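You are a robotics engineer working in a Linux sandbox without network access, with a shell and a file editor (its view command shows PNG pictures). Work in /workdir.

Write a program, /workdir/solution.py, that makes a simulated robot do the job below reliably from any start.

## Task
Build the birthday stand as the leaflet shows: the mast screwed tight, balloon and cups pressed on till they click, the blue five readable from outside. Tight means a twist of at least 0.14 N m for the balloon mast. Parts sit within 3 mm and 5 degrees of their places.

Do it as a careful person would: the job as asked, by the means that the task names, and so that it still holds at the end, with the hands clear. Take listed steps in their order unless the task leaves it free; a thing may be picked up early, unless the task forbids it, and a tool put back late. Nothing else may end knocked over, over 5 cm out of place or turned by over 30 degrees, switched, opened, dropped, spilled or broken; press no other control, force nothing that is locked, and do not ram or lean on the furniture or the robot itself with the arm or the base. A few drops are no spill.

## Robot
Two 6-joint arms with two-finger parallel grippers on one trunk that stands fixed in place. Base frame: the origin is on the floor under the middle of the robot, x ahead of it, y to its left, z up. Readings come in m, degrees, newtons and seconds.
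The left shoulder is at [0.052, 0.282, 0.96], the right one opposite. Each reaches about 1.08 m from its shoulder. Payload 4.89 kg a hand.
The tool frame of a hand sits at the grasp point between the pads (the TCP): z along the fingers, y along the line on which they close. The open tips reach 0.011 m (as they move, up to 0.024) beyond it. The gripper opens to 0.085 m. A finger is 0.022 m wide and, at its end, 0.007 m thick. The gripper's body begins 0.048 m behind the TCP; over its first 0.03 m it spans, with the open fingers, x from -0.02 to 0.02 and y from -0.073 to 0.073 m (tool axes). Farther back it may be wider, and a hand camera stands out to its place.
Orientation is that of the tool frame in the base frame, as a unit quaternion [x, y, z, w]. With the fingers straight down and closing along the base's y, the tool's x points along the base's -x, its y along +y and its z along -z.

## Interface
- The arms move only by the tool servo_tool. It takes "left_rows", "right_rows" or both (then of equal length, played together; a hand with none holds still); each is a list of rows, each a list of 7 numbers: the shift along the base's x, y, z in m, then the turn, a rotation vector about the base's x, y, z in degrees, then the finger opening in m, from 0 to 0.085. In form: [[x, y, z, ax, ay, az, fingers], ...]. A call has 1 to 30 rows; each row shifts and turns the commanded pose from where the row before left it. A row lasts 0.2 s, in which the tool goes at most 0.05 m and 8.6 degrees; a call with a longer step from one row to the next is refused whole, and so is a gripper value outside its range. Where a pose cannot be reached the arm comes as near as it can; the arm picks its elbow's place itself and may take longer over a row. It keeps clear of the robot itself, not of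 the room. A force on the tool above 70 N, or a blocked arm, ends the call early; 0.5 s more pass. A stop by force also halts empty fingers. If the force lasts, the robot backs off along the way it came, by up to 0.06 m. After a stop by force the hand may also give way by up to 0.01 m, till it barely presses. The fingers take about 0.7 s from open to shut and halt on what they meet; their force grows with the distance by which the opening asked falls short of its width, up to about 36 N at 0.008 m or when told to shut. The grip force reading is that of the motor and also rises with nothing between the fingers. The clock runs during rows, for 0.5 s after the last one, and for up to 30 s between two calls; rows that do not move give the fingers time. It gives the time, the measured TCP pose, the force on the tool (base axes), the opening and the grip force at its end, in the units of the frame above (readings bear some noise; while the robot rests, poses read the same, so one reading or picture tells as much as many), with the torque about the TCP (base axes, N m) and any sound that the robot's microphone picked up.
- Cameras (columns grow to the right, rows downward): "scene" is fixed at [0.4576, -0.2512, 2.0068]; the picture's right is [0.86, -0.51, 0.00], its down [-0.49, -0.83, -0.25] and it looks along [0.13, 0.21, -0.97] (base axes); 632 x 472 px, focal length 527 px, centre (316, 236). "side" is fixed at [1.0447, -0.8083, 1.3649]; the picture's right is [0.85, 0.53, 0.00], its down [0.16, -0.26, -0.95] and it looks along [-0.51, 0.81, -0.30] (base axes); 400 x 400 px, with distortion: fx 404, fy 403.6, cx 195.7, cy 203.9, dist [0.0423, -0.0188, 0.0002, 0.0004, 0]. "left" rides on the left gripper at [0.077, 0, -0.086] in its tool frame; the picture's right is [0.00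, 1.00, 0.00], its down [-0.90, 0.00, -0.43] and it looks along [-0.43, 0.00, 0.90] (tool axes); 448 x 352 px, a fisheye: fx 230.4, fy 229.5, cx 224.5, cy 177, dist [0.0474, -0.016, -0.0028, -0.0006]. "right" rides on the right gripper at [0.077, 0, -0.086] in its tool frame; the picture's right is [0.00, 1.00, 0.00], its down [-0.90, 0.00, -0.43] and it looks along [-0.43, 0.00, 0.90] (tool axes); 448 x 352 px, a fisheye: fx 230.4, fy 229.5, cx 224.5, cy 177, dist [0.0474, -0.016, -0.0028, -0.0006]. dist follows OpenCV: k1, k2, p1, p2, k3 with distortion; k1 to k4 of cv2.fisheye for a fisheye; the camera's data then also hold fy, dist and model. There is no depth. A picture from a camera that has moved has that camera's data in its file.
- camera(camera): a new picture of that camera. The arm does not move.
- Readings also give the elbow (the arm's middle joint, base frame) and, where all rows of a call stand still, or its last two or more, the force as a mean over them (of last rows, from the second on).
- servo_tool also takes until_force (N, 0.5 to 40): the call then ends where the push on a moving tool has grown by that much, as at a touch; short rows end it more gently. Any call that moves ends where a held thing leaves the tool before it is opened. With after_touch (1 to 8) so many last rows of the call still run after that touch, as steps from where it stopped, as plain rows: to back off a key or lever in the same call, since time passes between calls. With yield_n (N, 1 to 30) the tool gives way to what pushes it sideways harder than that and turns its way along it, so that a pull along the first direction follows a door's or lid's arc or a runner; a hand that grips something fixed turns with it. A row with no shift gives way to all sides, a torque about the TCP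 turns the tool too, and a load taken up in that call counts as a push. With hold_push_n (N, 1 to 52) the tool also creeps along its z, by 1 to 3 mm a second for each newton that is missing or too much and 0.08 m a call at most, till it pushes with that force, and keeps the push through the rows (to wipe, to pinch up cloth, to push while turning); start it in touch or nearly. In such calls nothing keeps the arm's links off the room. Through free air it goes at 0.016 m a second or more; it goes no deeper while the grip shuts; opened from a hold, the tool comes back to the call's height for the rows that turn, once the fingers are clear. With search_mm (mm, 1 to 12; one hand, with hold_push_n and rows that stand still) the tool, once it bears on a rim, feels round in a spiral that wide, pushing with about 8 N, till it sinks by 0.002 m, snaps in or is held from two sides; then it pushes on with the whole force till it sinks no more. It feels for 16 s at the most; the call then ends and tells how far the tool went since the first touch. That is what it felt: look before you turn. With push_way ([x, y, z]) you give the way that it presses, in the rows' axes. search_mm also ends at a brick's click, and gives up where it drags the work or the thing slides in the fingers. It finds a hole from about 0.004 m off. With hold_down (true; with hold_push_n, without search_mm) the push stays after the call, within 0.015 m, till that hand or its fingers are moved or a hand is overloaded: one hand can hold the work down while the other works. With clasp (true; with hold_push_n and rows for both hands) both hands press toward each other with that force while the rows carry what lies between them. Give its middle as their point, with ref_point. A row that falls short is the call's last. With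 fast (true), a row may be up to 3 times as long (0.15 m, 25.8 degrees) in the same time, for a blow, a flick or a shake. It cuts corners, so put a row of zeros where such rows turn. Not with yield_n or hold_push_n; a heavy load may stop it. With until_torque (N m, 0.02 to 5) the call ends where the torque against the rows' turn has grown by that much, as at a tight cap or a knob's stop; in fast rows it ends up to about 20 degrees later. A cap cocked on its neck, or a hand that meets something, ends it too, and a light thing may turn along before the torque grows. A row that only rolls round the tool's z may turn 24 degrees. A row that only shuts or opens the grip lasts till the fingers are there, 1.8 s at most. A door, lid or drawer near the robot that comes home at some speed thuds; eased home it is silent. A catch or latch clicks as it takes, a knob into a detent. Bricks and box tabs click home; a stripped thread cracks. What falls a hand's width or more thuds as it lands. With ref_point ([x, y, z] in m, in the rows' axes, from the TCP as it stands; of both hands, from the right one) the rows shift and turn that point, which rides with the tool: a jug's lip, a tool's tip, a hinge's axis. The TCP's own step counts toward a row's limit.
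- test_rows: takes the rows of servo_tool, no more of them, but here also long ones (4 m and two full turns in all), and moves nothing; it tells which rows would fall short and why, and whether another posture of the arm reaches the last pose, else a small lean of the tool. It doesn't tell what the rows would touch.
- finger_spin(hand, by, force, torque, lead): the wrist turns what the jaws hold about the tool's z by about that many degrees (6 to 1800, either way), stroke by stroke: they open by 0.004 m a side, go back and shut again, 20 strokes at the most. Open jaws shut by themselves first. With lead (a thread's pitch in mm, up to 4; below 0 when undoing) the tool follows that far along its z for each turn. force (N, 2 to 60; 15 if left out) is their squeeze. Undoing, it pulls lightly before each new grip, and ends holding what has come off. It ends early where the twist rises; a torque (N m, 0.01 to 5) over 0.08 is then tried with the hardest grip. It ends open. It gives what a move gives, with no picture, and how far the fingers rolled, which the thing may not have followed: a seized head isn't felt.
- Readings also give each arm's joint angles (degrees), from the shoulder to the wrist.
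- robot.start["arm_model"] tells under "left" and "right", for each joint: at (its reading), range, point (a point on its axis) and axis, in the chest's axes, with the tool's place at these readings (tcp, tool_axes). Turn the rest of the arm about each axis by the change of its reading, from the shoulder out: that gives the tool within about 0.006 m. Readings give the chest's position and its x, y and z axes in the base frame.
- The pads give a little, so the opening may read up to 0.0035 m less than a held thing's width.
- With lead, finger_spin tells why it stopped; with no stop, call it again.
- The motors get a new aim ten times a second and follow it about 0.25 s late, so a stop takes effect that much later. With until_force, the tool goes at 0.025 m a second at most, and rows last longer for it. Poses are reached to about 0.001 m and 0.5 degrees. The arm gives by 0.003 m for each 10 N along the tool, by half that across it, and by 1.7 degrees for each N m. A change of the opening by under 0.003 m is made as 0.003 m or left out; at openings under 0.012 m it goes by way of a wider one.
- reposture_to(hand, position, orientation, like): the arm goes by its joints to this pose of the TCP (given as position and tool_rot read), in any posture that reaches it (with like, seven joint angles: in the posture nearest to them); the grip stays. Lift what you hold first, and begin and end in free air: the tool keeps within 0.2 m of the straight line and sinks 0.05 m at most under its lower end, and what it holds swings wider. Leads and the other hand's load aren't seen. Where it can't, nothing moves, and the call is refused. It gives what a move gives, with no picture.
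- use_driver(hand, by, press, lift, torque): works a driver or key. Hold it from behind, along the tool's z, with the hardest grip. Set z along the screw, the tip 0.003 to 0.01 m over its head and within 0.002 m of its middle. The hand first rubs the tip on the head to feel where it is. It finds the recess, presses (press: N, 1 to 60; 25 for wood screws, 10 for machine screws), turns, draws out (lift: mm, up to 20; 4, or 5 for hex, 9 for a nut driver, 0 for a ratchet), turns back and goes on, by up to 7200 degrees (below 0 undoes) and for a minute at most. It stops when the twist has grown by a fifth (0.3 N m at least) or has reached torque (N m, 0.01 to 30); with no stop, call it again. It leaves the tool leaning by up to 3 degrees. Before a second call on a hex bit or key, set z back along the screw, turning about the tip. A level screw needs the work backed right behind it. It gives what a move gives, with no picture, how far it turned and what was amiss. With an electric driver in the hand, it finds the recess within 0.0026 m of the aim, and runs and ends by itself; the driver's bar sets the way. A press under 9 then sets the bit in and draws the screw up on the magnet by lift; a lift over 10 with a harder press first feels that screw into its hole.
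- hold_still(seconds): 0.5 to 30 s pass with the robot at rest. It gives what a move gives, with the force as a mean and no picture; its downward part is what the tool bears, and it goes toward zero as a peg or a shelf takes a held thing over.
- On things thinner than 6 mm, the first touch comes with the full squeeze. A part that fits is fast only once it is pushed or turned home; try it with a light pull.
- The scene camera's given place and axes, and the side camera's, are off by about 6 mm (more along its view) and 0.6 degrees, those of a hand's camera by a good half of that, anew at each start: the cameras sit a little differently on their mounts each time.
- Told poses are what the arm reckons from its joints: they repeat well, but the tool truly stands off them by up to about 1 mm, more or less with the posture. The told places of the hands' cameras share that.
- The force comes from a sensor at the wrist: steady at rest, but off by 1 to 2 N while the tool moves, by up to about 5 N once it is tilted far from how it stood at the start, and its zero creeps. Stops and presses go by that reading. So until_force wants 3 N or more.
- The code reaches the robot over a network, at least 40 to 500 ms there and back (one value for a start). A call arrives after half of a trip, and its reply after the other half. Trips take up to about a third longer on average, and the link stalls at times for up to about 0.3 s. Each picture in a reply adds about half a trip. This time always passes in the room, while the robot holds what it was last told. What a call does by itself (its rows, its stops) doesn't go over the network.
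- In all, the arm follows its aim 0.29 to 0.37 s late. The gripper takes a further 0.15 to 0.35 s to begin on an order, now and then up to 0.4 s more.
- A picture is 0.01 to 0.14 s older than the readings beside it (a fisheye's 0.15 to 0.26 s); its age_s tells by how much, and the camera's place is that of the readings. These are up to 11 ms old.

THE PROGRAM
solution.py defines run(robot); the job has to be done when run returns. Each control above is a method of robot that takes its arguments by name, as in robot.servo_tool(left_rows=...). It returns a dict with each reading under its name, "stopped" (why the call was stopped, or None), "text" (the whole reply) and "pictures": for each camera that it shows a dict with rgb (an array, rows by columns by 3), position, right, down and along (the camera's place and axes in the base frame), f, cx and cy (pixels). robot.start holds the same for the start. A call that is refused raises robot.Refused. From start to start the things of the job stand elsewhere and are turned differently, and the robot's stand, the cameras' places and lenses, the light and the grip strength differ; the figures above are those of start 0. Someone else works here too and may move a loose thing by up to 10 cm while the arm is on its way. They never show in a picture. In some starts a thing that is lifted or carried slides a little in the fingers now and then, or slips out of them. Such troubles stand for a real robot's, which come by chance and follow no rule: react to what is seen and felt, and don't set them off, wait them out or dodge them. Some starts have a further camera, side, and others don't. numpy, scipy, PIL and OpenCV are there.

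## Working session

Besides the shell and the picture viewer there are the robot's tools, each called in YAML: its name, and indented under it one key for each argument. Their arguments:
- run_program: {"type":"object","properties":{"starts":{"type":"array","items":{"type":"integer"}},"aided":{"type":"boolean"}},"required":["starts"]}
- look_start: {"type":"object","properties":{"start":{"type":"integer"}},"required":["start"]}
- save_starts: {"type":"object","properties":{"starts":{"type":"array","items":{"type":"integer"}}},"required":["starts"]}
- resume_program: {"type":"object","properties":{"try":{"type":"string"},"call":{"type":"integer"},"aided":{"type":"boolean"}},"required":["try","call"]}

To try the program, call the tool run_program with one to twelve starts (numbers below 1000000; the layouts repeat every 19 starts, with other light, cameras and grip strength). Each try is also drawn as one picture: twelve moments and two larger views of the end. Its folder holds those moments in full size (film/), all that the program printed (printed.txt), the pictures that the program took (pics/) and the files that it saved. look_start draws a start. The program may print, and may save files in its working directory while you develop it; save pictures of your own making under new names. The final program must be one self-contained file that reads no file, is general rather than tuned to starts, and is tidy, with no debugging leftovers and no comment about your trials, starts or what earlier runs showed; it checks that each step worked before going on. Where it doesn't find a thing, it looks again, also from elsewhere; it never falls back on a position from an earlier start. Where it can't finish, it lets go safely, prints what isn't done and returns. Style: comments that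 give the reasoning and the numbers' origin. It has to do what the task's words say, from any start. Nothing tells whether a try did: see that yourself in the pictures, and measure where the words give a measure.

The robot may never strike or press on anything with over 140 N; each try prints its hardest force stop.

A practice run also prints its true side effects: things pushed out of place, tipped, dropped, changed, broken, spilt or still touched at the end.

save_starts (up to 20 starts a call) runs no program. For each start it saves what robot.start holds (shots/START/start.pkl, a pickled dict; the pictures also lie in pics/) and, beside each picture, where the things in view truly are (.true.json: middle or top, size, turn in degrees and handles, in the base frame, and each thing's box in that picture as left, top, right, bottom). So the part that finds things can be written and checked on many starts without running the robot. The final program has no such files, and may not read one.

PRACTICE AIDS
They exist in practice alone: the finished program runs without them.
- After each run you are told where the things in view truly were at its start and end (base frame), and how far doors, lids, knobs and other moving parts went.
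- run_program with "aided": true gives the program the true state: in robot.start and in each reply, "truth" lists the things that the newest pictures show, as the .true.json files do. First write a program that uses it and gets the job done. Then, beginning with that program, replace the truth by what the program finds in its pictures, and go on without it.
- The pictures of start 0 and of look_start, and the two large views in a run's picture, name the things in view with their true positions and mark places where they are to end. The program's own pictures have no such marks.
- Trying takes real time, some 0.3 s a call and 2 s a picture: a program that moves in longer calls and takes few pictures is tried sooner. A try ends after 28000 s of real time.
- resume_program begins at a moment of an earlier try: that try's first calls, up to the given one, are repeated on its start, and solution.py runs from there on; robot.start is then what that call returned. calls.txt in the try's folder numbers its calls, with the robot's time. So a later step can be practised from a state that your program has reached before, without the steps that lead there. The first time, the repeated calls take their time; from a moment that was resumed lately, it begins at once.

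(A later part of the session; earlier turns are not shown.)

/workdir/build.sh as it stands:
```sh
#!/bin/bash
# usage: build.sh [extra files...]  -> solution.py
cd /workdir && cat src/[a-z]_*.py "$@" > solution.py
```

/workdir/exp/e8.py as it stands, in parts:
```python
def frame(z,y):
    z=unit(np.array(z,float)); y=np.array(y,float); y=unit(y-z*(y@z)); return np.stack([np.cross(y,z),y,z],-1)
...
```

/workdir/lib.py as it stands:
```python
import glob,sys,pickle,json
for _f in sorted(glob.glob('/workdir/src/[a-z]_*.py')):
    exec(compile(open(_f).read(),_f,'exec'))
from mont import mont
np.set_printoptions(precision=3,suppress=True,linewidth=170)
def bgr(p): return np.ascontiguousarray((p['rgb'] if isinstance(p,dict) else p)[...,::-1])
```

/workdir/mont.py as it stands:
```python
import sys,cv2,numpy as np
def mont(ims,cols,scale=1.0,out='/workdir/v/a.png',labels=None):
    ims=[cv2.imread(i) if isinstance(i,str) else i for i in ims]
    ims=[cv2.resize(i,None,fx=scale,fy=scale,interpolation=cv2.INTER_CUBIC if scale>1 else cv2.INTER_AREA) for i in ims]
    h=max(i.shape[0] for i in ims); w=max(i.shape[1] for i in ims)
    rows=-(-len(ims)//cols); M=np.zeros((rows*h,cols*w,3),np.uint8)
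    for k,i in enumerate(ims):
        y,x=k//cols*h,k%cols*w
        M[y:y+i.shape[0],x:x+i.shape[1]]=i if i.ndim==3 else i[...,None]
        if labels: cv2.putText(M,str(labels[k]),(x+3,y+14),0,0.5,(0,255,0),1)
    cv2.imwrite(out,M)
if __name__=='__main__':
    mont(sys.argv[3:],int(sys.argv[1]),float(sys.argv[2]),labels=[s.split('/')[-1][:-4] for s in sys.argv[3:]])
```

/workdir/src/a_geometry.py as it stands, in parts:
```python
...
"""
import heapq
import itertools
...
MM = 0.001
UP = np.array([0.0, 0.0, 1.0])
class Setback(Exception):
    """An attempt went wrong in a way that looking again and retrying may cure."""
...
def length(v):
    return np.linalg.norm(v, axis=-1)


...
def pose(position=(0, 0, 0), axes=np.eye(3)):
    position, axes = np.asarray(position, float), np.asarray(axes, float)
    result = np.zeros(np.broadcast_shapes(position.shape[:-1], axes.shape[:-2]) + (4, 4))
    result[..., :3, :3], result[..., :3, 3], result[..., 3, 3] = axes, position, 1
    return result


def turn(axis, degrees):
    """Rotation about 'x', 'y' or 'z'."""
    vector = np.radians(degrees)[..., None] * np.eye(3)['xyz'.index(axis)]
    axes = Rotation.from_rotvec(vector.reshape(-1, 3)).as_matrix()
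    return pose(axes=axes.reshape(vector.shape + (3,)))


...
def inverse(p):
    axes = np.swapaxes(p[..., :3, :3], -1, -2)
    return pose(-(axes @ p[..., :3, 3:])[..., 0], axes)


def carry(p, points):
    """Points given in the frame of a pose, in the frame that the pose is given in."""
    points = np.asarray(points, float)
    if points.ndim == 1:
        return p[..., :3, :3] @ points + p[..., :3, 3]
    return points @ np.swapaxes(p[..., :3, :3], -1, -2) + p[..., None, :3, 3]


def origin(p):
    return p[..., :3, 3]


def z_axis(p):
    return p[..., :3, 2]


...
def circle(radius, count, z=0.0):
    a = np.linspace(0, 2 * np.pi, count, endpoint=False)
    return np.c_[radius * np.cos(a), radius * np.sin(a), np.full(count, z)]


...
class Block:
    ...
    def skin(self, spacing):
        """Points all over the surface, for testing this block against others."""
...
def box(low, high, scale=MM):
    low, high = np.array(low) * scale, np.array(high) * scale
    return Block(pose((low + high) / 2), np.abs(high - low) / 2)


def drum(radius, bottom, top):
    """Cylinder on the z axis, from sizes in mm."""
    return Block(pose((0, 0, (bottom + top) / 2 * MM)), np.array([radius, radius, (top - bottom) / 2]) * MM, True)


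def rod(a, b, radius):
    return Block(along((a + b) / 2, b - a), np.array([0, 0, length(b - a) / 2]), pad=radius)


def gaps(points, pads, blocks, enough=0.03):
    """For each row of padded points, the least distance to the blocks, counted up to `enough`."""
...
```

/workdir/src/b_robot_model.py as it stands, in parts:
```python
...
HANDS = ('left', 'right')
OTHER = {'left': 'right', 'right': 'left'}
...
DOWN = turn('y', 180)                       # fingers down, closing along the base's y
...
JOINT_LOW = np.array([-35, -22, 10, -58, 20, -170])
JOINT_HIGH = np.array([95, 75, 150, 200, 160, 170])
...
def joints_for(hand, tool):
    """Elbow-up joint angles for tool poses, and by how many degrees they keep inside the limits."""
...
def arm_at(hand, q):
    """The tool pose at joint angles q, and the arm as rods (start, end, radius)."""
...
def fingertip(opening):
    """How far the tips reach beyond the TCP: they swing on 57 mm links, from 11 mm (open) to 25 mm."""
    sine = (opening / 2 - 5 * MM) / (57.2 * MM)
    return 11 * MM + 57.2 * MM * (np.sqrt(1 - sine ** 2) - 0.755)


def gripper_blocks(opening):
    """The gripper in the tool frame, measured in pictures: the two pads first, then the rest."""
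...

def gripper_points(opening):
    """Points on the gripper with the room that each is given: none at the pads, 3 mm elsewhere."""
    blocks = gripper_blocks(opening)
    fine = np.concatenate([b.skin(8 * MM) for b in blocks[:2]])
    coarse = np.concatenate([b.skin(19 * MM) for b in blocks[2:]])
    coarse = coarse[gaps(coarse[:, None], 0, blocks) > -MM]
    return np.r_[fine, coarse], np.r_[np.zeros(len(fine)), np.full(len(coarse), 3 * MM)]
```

View /workdir/v/a.png

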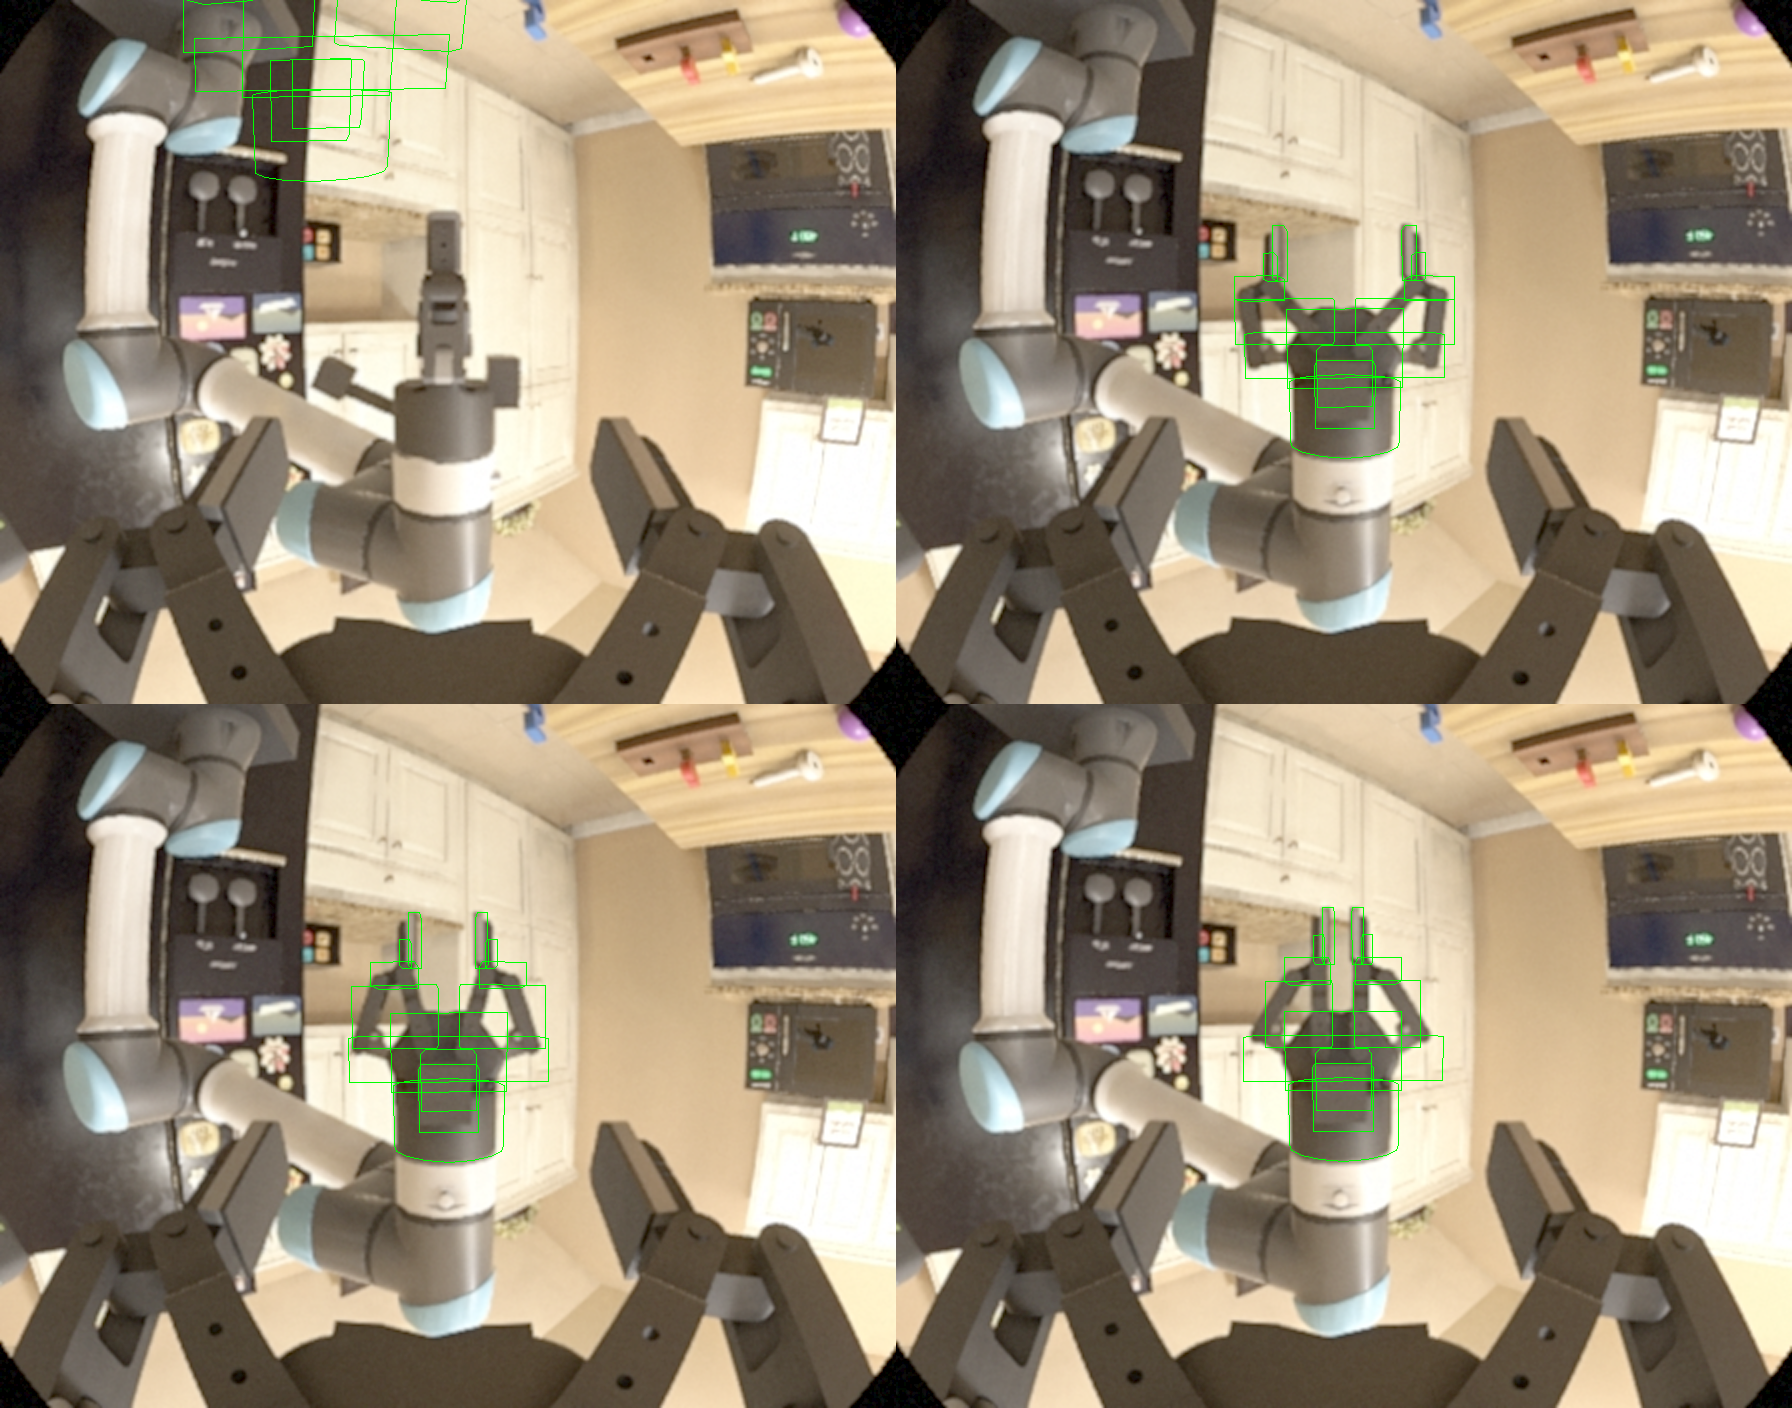

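```bash
cd /workdir && cat > src/c_kit.py <<'E'

# ---------------------------------------------------------------------------------------------
# The kit. Sizes are in mm, measured in close pictures; each part's frame has its origin at the
# foot and z up the part as it stands when mounted.
# ---------------------------------------------------------------------------------------------

PAD_HALF = 11                               # half the width of a finger pad, mm


@dataclass(eq=False)
class Grip:
    tool: np.ndarray                        # the TCP in the part's frame
    width: float
    cost: float                             # 0 for the surest hold


def grips_at(width, pitch, past, height, cost, sides):
    """Grips with the fingertips `past` the part's axis at `height`, the tool pitched from coaxial.

    The camera may be on either side of the tool, and the tool may come from each of `sides`.
    """
    tips = pose((past * MM, 0, height * MM)) @ turn('y', -pitch) @ DOWN
    tool = tips @ pose((0, 0, -fingertip(width * MM)))
    return [Grip(turn('z', side) @ tool @ turn('z', flip), width * MM, cost) for side in sides for flip in (0, 180)]


def corner_grips(width, stop, pitches, bites=(PAD_HALF,), cost=0.0, sides=(0,)):
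    """Grips whose pads go no further along the part than `stop` and pass its axis by `bite`."""
    grips = []
    for pitch, bite in itertools.product(pitches, bites):
        sine, cosine = np.sin(np.radians(pitch)), np.cos(np.radians(pitch))
        grips += grips_at(width, pitch, bite - PAD_HALF * abs(cosine), stop + np.copysign(PAD_HALF * sine, cosine),
                          cost + (PAD_HALF - bite) / 8, sides)
    return grips


def centre_grips(width, height, pitches, depths, cost=0.0):
    """Grips on a bulge at `height`, with the fingertips `depth` beyond its middle."""
    grips = []
    for pitch, depth in itertools.product(pitches, depths):
        sine, cosine = np.sin(np.radians(pitch)), np.cos(np.radians(pitch))
        grips += grips_at(width, pitch, depth * sine, height - depth * cosine, cost + (max(depths) - depth) / 8, (0,))
    return grips


def turned(*profiles):
    """Convex pieces of a lathed part, each from a list of (height, radius)."""
    return [np.concatenate([circle(r, 20, z) for z, r in profile]) * MM for profile in profiles]


def sawn(*outlines):
    """Convex pieces of a figure cut from 12 mm board, each from a list of (x, height)."""
    return [np.array([(x, y, z) for x, z in outline for y in (-6, 6)]) * MM for outline in outlines]


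def arc(x, z, radius, degrees):
    return [(x + radius * np.cos(a), z + radius * np.sin(a)) for a in np.radians(degrees)]


@dataclass(eq=False)
class Kind:
    name: str
    pieces: list                            # the coloured body as convex pieces, for pictures
    blocks: list                            # the whole part as a few solids, for clearance
    twins: np.ndarray                       # turns about z that leave the part the same
    rests: list                             # the ways it can stand or lie, the usual one first
    grips: list
    seat: float                             # height of its foot over the stand's top when home
    entry: float                            # height of its foot when it first meets its seat
    lean: float                             # most that the tool may lean from upright while placing

    def __post_init__(self):
        self.skin = np.concatenate([block.skin(7 * MM) for block in self.blocks])
        self.body = np.concatenate(self.pieces)
        self.middle = (self.body.min(0) + self.body.max(0)) / 2
        self.radius = length(self.body - self.middle).max()
        self.height = self.skin[:, 2].max()
        self.round = len(self.twins) > 2

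    def lowest(self, p):
        return min(carry(p, self.skin)[:, 2].min(), carry(p, self.body)[:, 2].min())


ANY_WAY = turn('z', np.arange(0, 360, 15))
STANDING = np.eye(4)


def figure(name, outlines, half_width, top, twins):
    """A flat figure on a 15 x 12 mm peg. Lying flat, it can only be taken by the peg's sides."""
    return Kind(name, sawn(*outlines), [box((-7.5, -6, 0), (7.5, 6, 20)), box((-half_width, -6, 17), (half_width, 6, top))],
                turn('z', twins), [STANDING, turn('x', 90), turn('x', -90)],
                corner_grips(12, 27, (0, 10, 20, 30, 40), sides=(0, 180))
                + corner_grips(15, 14, (91, 105, 120, 135), (4.5,), 1, sides=(90, 270)), -15 * MM, 0, 42)


MAST = Kind('mast', turned([(0, 17), (14.5, 17), (28, 7.2)], [(28, 7.2), (101, 7.2)]),
            [drum(17, 0, 17), drum(12, 17, 26), drum(7, 26, 101), drum(4, 101, 112)], ANY_WAY,
            [turn('y', 97), STANDING],
            corner_grips(13.6, 74, (0,)) + corner_grips(13.6, 33, (45, 60, 75, 90), (9, 6.5, 4))
            + corner_grips(13.6, 55, (105, 120, 135), (9, 6.5, 4)), 0, 12 * MM, 1)
BALLOON = Kind('balloon', turned([(0, 11.5), (2, 11.5), (5, 7)],
                                 [(5, 7), (8, 10.5), (15, 16), (22, 19), (31.5, 20.7), (40, 19), (46, 15.5), (51, 9.5), (54, 2)]),
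               [drum(11.5, 0, 10), drum(16, 10, 49), drum(20, 22, 40), drum(8, 49, 54)], ANY_WAY,
               [turn('y', 79), STANDING],
               centre_grips(41, 31.5, np.arange(0, 136, 15), (10, 7, 4)), 100 * MM, 112 * MM, 91)
CUP = Kind('cup', turned([(0, 7.5), (13, 7.5)], [(13, 14), (16.4, 16)], [(16, 9.5), (30.5, 9.5)]),
           [drum(7.5, 0, 13), drum(16, 13, 16.4), drum(9.5, 16.4, 30.5)], ANY_WAY,
           [STANDING, turn('y', 58), turn('y', 115), turn('y', 180)],
           corner_grips(19, 18, (0, 10, 20, 30)) + corner_grips(19, 18, (45, 60, 75, 89), (11, 7), 1)
           + corner_grips(15, 11, (100, 120, 140, 160, 180), (11, 7), 1), -14 * MM, 0, 31)
CANDLE = Kind('candle', turned([(0, 6.5), (80, 6.5), (92, 2.3)]), [drum(6.5, 0, 92)], ANY_WAY,
              [STANDING, turn('y', 90)],
              corner_grips(13, 50, (0, 10, 20, 30, 45)) + corner_grips(13, 46, (30, 45), (4.5,))
              + corner_grips(13, 12, (60, 75, 90), (4.5,)) + corner_grips(13, 34, (105, 120, 135), (4.5,)),
              2 * MM, 16.5 * MM, 46)
STAR = figure('star', [[(0, 35)] + arc(0, 35, 11.5, [a - 36]) + arc(0, 35, 23, [a]) + arc(0, 35, 11.5, [a + 36])
                       for a in range(90, 450, 72)], 22, 58, [0, 180])
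HEART = figure('heart', [[(0, 19)] + arc(x, 44.5, 11, range(0, 360, 30)) for x in (-9.5, 9.5)], 21, 55, [0, 180])
FIVE = figure('five', [[(-11.5, 60.5), (11.5, 60.5), (11.5, 68), (-11.5, 68)], [(-11.5, 45), (-4, 45), (-4, 68), (-11.5, 68)]]
              + [arc(-0.8, 36.4, 8.5, [a, a - 28]) + arc(-0.8, 36.4, 15.9, [a, a - 28]) for a in range(120, -160, -28)],
              16, 68, [0])

# The stand: a disc with a stud in the middle and ten sites on a circle, two of them blank.
# Angles count from the direction in which its lettering reads.
STAND_RADIUS, STAND_HEIGHT, SITE_RADIUS = 115 * MM, 26 * MM, 92 * MM
ROUND_SITES, BLANK_SITES = (18, 90, 162, -126, -54), (-162, -18)
FIGURE_SITES = {STAR: 54, HEART: 126, FIVE: -90}          # as the leaflet's view from above shows


@dataclass(eq=False)
class Part:
    kind: Kind
    pose: np.ndarray                        # in the base frame; on the stand or in a hand, in their frames
    score: float = 1.0

    def blocks(self, frame=STANDING, pad=0.0):
        return [block.at(frame @ self.pose, pad) for block in self.kind.blocks]

    @property
    def middle(self):
        return carry(self.pose, self.kind.middle)


def seated(kind, site=None):
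    """A part at home, in the stand's frame. A figure's -y face is its front and looks outward."""
    place = STANDING if site is None else turn('z', site) @ pose((SITE_RADIUS, 0, 0)) @ turn('z', 90)
    return Part(kind, place @ pose((0, 0, kind.seat)))


def leaflet_steps():
    """The parts at their places, in the order in which the leaflet has them mounted."""
    return ([seated(MAST), seated(BALLOON)] + [seated(CUP, site) for site in ROUND_SITES]
            + [seated(kind, site) for kind, site in FIGURE_SITES.items()]
            + [seated(CANDLE, site) for site in ROUND_SITES])

E
cat > src/f_arms.py <<'E'

# ---------------------------------------------------------------------------------------------
# Moving the arms
# ---------------------------------------------------------------------------------------------

# Swung outward and high, the arms hide nothing on the table from the scene camera.
PARKED = np.array([-30.0, -15, 75, 60, 90, 0])
# How far a point of the arm or hand moves at most for a turn of each joint, m per radian.
LEVERS = np.array([0.9, 0.9, 0.6, 0.35, 0.25, 0.11])
TRANSIT_GAP = 14 * MM                       # room kept on a long move, where the arm lags and cuts corners
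TRANSIT_HEIGHT = 70 * MM                    # clears loose parts even where someone has moved them


def stride(a, b):
    return np.radians(np.abs(a - b)) @ LEVERS


def between(a, b, count):
    """Poses evenly along the straight way from a to b, both included."""
    share = np.linspace(0, 1, count)[:, None]
    spin = Rotation.from_matrix(b[:3, :3] @ a[:3, :3].T).as_rotvec()
    return pose(origin(a) + share * (origin(b) - origin(a)), Rotation.from_rotvec(share * spin).as_matrix() @ a[:3, :3])


def arm_blocks(hand, q, opening):
    tool, rods = arm_at(hand, q)
    return [rod(*r) for r in rods] + [block.at(tool) for block in gripper_blocks(opening)]


class Shape:
    """One arm with a given opening and load, as padded points whose clearance can be asked."""

    def __init__(self, hand, opening, load=None):
        self.hand = hand
        self.points, self.pads = gripper_points(round(opening, 3))
        if load is not None:
            self.points = np.r_[self.points, carry(load.pose, load.kind.skin)]
            self.pads = np.r_[self.pads, np.zeros(len(load.kind.skin))]

    def at(self, q):
        tool, rods = arm_at(self.hand, q)
        share = np.linspace(0, 1, 8)[:, None]
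        links = [a[..., None, :] + share * (b - a)[..., None, :] for a, b, _ in rods]
        return (np.concatenate([carry(tool, self.points)] + links, -2),
                np.r_[self.pads, np.repeat([radius for _, _, radius in rods], len(share))])

    def room(self, tools, blocks, table):
        """Least distance to the blocks and to the table, over tool poses that must all be reached."""
        q, slack = joints_for(self.hand, tools)
        if slack.min() < 0:
            return -np.inf, -np.inf
        points, pads = self.at(q)
        return gaps(points, pads, blocks).min(), (points[..., 2] - pads).min() - table


def find_route(shape, start, goal, blocks, table):
    """Joint postures to pass on the way to the goal: the shortest clear chain of straight joint moves."""
    def clear(a, b):
        q = np.linspace(a, b, int(stride(a, b) / 0.022) + 2)
        points, pads = shape.at(q)
        gone = np.r_[0, np.cumsum(length(np.diff(points[:, :len(shape.points)], axis=0)).mean(1))]
        # An end may lie closer to things than a long move should; the demand grows from there.
        for room, wanted, slope in (((points[..., 2] - pads).min(1) - table, TRANSIT_HEIGHT, 0.5),
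                                    (gaps(points, pads, blocks), TRANSIT_GAP, 0.1)):
            need = np.full(len(q), wanted)
            if a is start:
                need = np.minimum(need, room[0] - 1.5 * MM + slope * np.maximum(gone - 0.02, 0))
            if b is goal:
                need = np.minimum(need, room[-1] - 1.5 * MM + slope * np.maximum(gone[-1] - gone - 0.02, 0))
            if (room < need).any():
                return False
        return True

    stops = [PARKED]
    for end, other in ((start, goal), (goal, start)):
        tool = arm_at(shape.hand, end)[0]
        ways = [UP * h for h in (0.03, 0.06, 0.1, 0.15, 0.22)] + [-z_axis(tool) * h for h in (0.04, 0.09)]
        q, slack = joints_for(shape.hand, pose(ways) @ tool)
        raised = [end - lift * np.array([0, 1, 0, 1, 0, 0]) for lift in (10, 20, 30)]
        stops += list(q[slack > 0]) + raised + [np.r_[r[:3], other[3:]] for r in raised]
    scatter = np.random.default_rng(0).normal(size=(60, 6)) * [20, 10, 15, 20, 20, 40]
    stops += list(np.linspace(start, goal, 60) + scatter - [0, 15, 0, 15, 0, 0])
    nodes = [start, goal] + [np.clip(q, JOINT_LOW, JOINT_HIGH) for q in stops]
    queue, reached = [(0.0, 0.0, [0])], set()
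    while queue:
        _, cost, path = heapq.heappop(queue)
        here = nodes[path[-1]]
        if path[-1] in reached or (len(path) > 1 and not clear(nodes[path[-2]], here)):
            continue
        if here is goal:
            return [nodes[i] for i in path[1:]]
        reached.add(path[-1])
        for i in set(range(len(nodes))) - reached:
            further = cost + stride(here, nodes[i]) + 0.1       # each stop costs about as long as 0.1 m
            heapq.heappush(queue, (further + stride(nodes[i], goal), further, path + [i]))
    return None


class Arms:
    """The robot's controls in terms of poses, with what each hand was last told and holds."""

    def __init__(self, robot):
        self.robot = robot
        self.reading = robot.start
        self.order = {hand: min(self.width(hand), 0.085) for hand in HANDS}
        self.load = dict.fromkeys(HANDS)

    def tool(self, hand):
        return pose(self.reading[hand + '_position'], Rotation.from_quat(self.reading[hand + '_tool_rot']).as_matrix())

    def joints(self, hand):
        return joints_for(hand, self.tool(hand))[0]

    def width(self, hand):
        return self.reading[hand + '_gripper_width']

    def force(self, hand):
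        return np.array(self.reading[hand + '_force'])

    def blocks(self, hand):
        return arm_blocks(hand, self.joints(hand), self.width(hand))

    def call(self, control, **arguments):
        try:
            self.reading = getattr(self.robot, control)(**arguments)
        except self.robot.Refused as refusal:
            raise Setback(f'{control} was refused: {refusal}') from refusal
        return self.reading

    def play(self, hand, steps, **options):
        """Runs rows (shift and rotation vector); tells whether they ran to their end."""
        rows = [[*map(float, step), float(self.order[hand])] for step in steps]
        for first in range(0, len(rows), 30):
            if self.call('servo_tool', **{hand + '_rows': rows[first:first + 30]}, **options)['stopped']:
                return False
        return True

    def rest(self, hand, rows=2, **options):
        return self.play(hand, np.zeros((rows, 6)), **options)

    def set_fingers(self, hand, opening):
        self.order[hand] = opening
        self.rest(hand, 1)

    def follow(self, hand, path, pace, **options):
        """Follows path(count), a list of poses, with as few rows as the pace (m a row) allows."""
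        count = 2
        while True:
            poses = path(count)
            shifts = np.diff(origin(poses), axis=0)
            spins = Rotation.from_matrix((poses[1:] @ inverse(poses[:-1]))[:, :3, :3]).as_rotvec(degrees=True)
            excess = max(length(shifts).max() / pace, length(spins).max() / 8.3)    # a row may turn 8.6 degrees
            if excess <= 1:
                return self.play(hand, np.c_[shifts, spins], **options)
            count = max(count + 1, int((count - 1) * min(excess, 4)) + 1)

    def line(self, hand, goal, pace=0.02, **options):
        here = self.tool(hand)
        return self.follow(hand, lambda count: between(here, goal, count), pace, **options)

    def shift(self, hand, way, pace=0.02, **options):
        return self.line(hand, pose(way) @ self.tool(hand), pace, **options)

    def travel(self, hand, goal, blocks, table, opening=None):
        """Moves to the joint posture `goal` round the blocks and the other arm, opening on the way."""
        start = self.joints(hand)
        if opening is not None:
            self.order[hand] = opening
        if stride(start, goal) < 3 * MM:
            return
        shape = Shape(hand, max(self.width(hand), self.order[hand]), self.load[hand])
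        route = find_route(shape, start, goal, blocks + self.blocks(OTHER[hand]), table)
        if route is None:
            raise Setback(f'no clear way for the {hand} arm')
        for stop in route:
            here = self.joints(hand)
            if not self.follow(hand, lambda count: arm_at(hand, np.linspace(here, stop, count))[0], 0.045):
                raise Setback(f'the {hand} arm was stopped on its way: {self.reading["stopped"]}')

E
sed -i 's/^def gripper_points(opening):/@functools.cache\ndef gripper_points(opening):/' src/b_robot_model.py
sed -i 's/^import heapq/import functools\nimport heapq/' src/a_geometry.py
cat > exp/p0.py <<'E'
import pickle
def run(robot):
    a=Arms(robot)
    for h in HANDS: a.travel(h,PARKED,[],1.1)
    a.rest('left')
    P=[robot.camera(camera='scene') for _ in range(1)]
    pickle.dump(dict(pic=P[0]['pictures']['scene'],truth=P[0].get('truth')),open('park.pkl','wb'))
    print(a.joints('left').round(1),a.reading['t'])
E
./build.sh exp/p0.py; python3 -c "
from lib import *
for h in HANDS: print(origin(arm_at(h,PARKED)[0]))
for k in (MAST,BALLOON,CUP,CANDLE,STAR,HEART,FIVE): print(k.name,len(k.grips),len(k.skin),k.middle,k.radius)
print(CUP.grips[6].tool, BALLOON.grips[36].tool)
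"
```

```text
[0.412 0.469 1.325]
[ 0.412 -0.469  1.325]
mast 44 302 [0.    0.    0.051] 0.05328461316365167
balloon 60 416 [0.    0.    0.027] 0.029347061181658377
cup 44 172 [0.    0.    0.015] 0.01796698360883095
candle 26 122 [0.    0.    0.046] 0.04645696933722646
star 36 182 [0.    0.    0.037] 0.025525648840980387
heart 36 166 [0.    0.    0.037] 0.02367618654663263
five 36 178 [-0.     0.     0.044] 0.027027057068261057
[[-0.866  0.     0.5   -0.011]
 [ 0.     1.     0.     0.   ]
 [-0.5    0.    -0.866  0.045]
 [ 0.     0.     0.     1.   ]] [[-0.     0.     1.    -0.013]
 [ 0.     1.     0.     0.   ]
 [-1.     0.    -0.     0.032]
 [ 0.     0.     0.     1.   ]]
```

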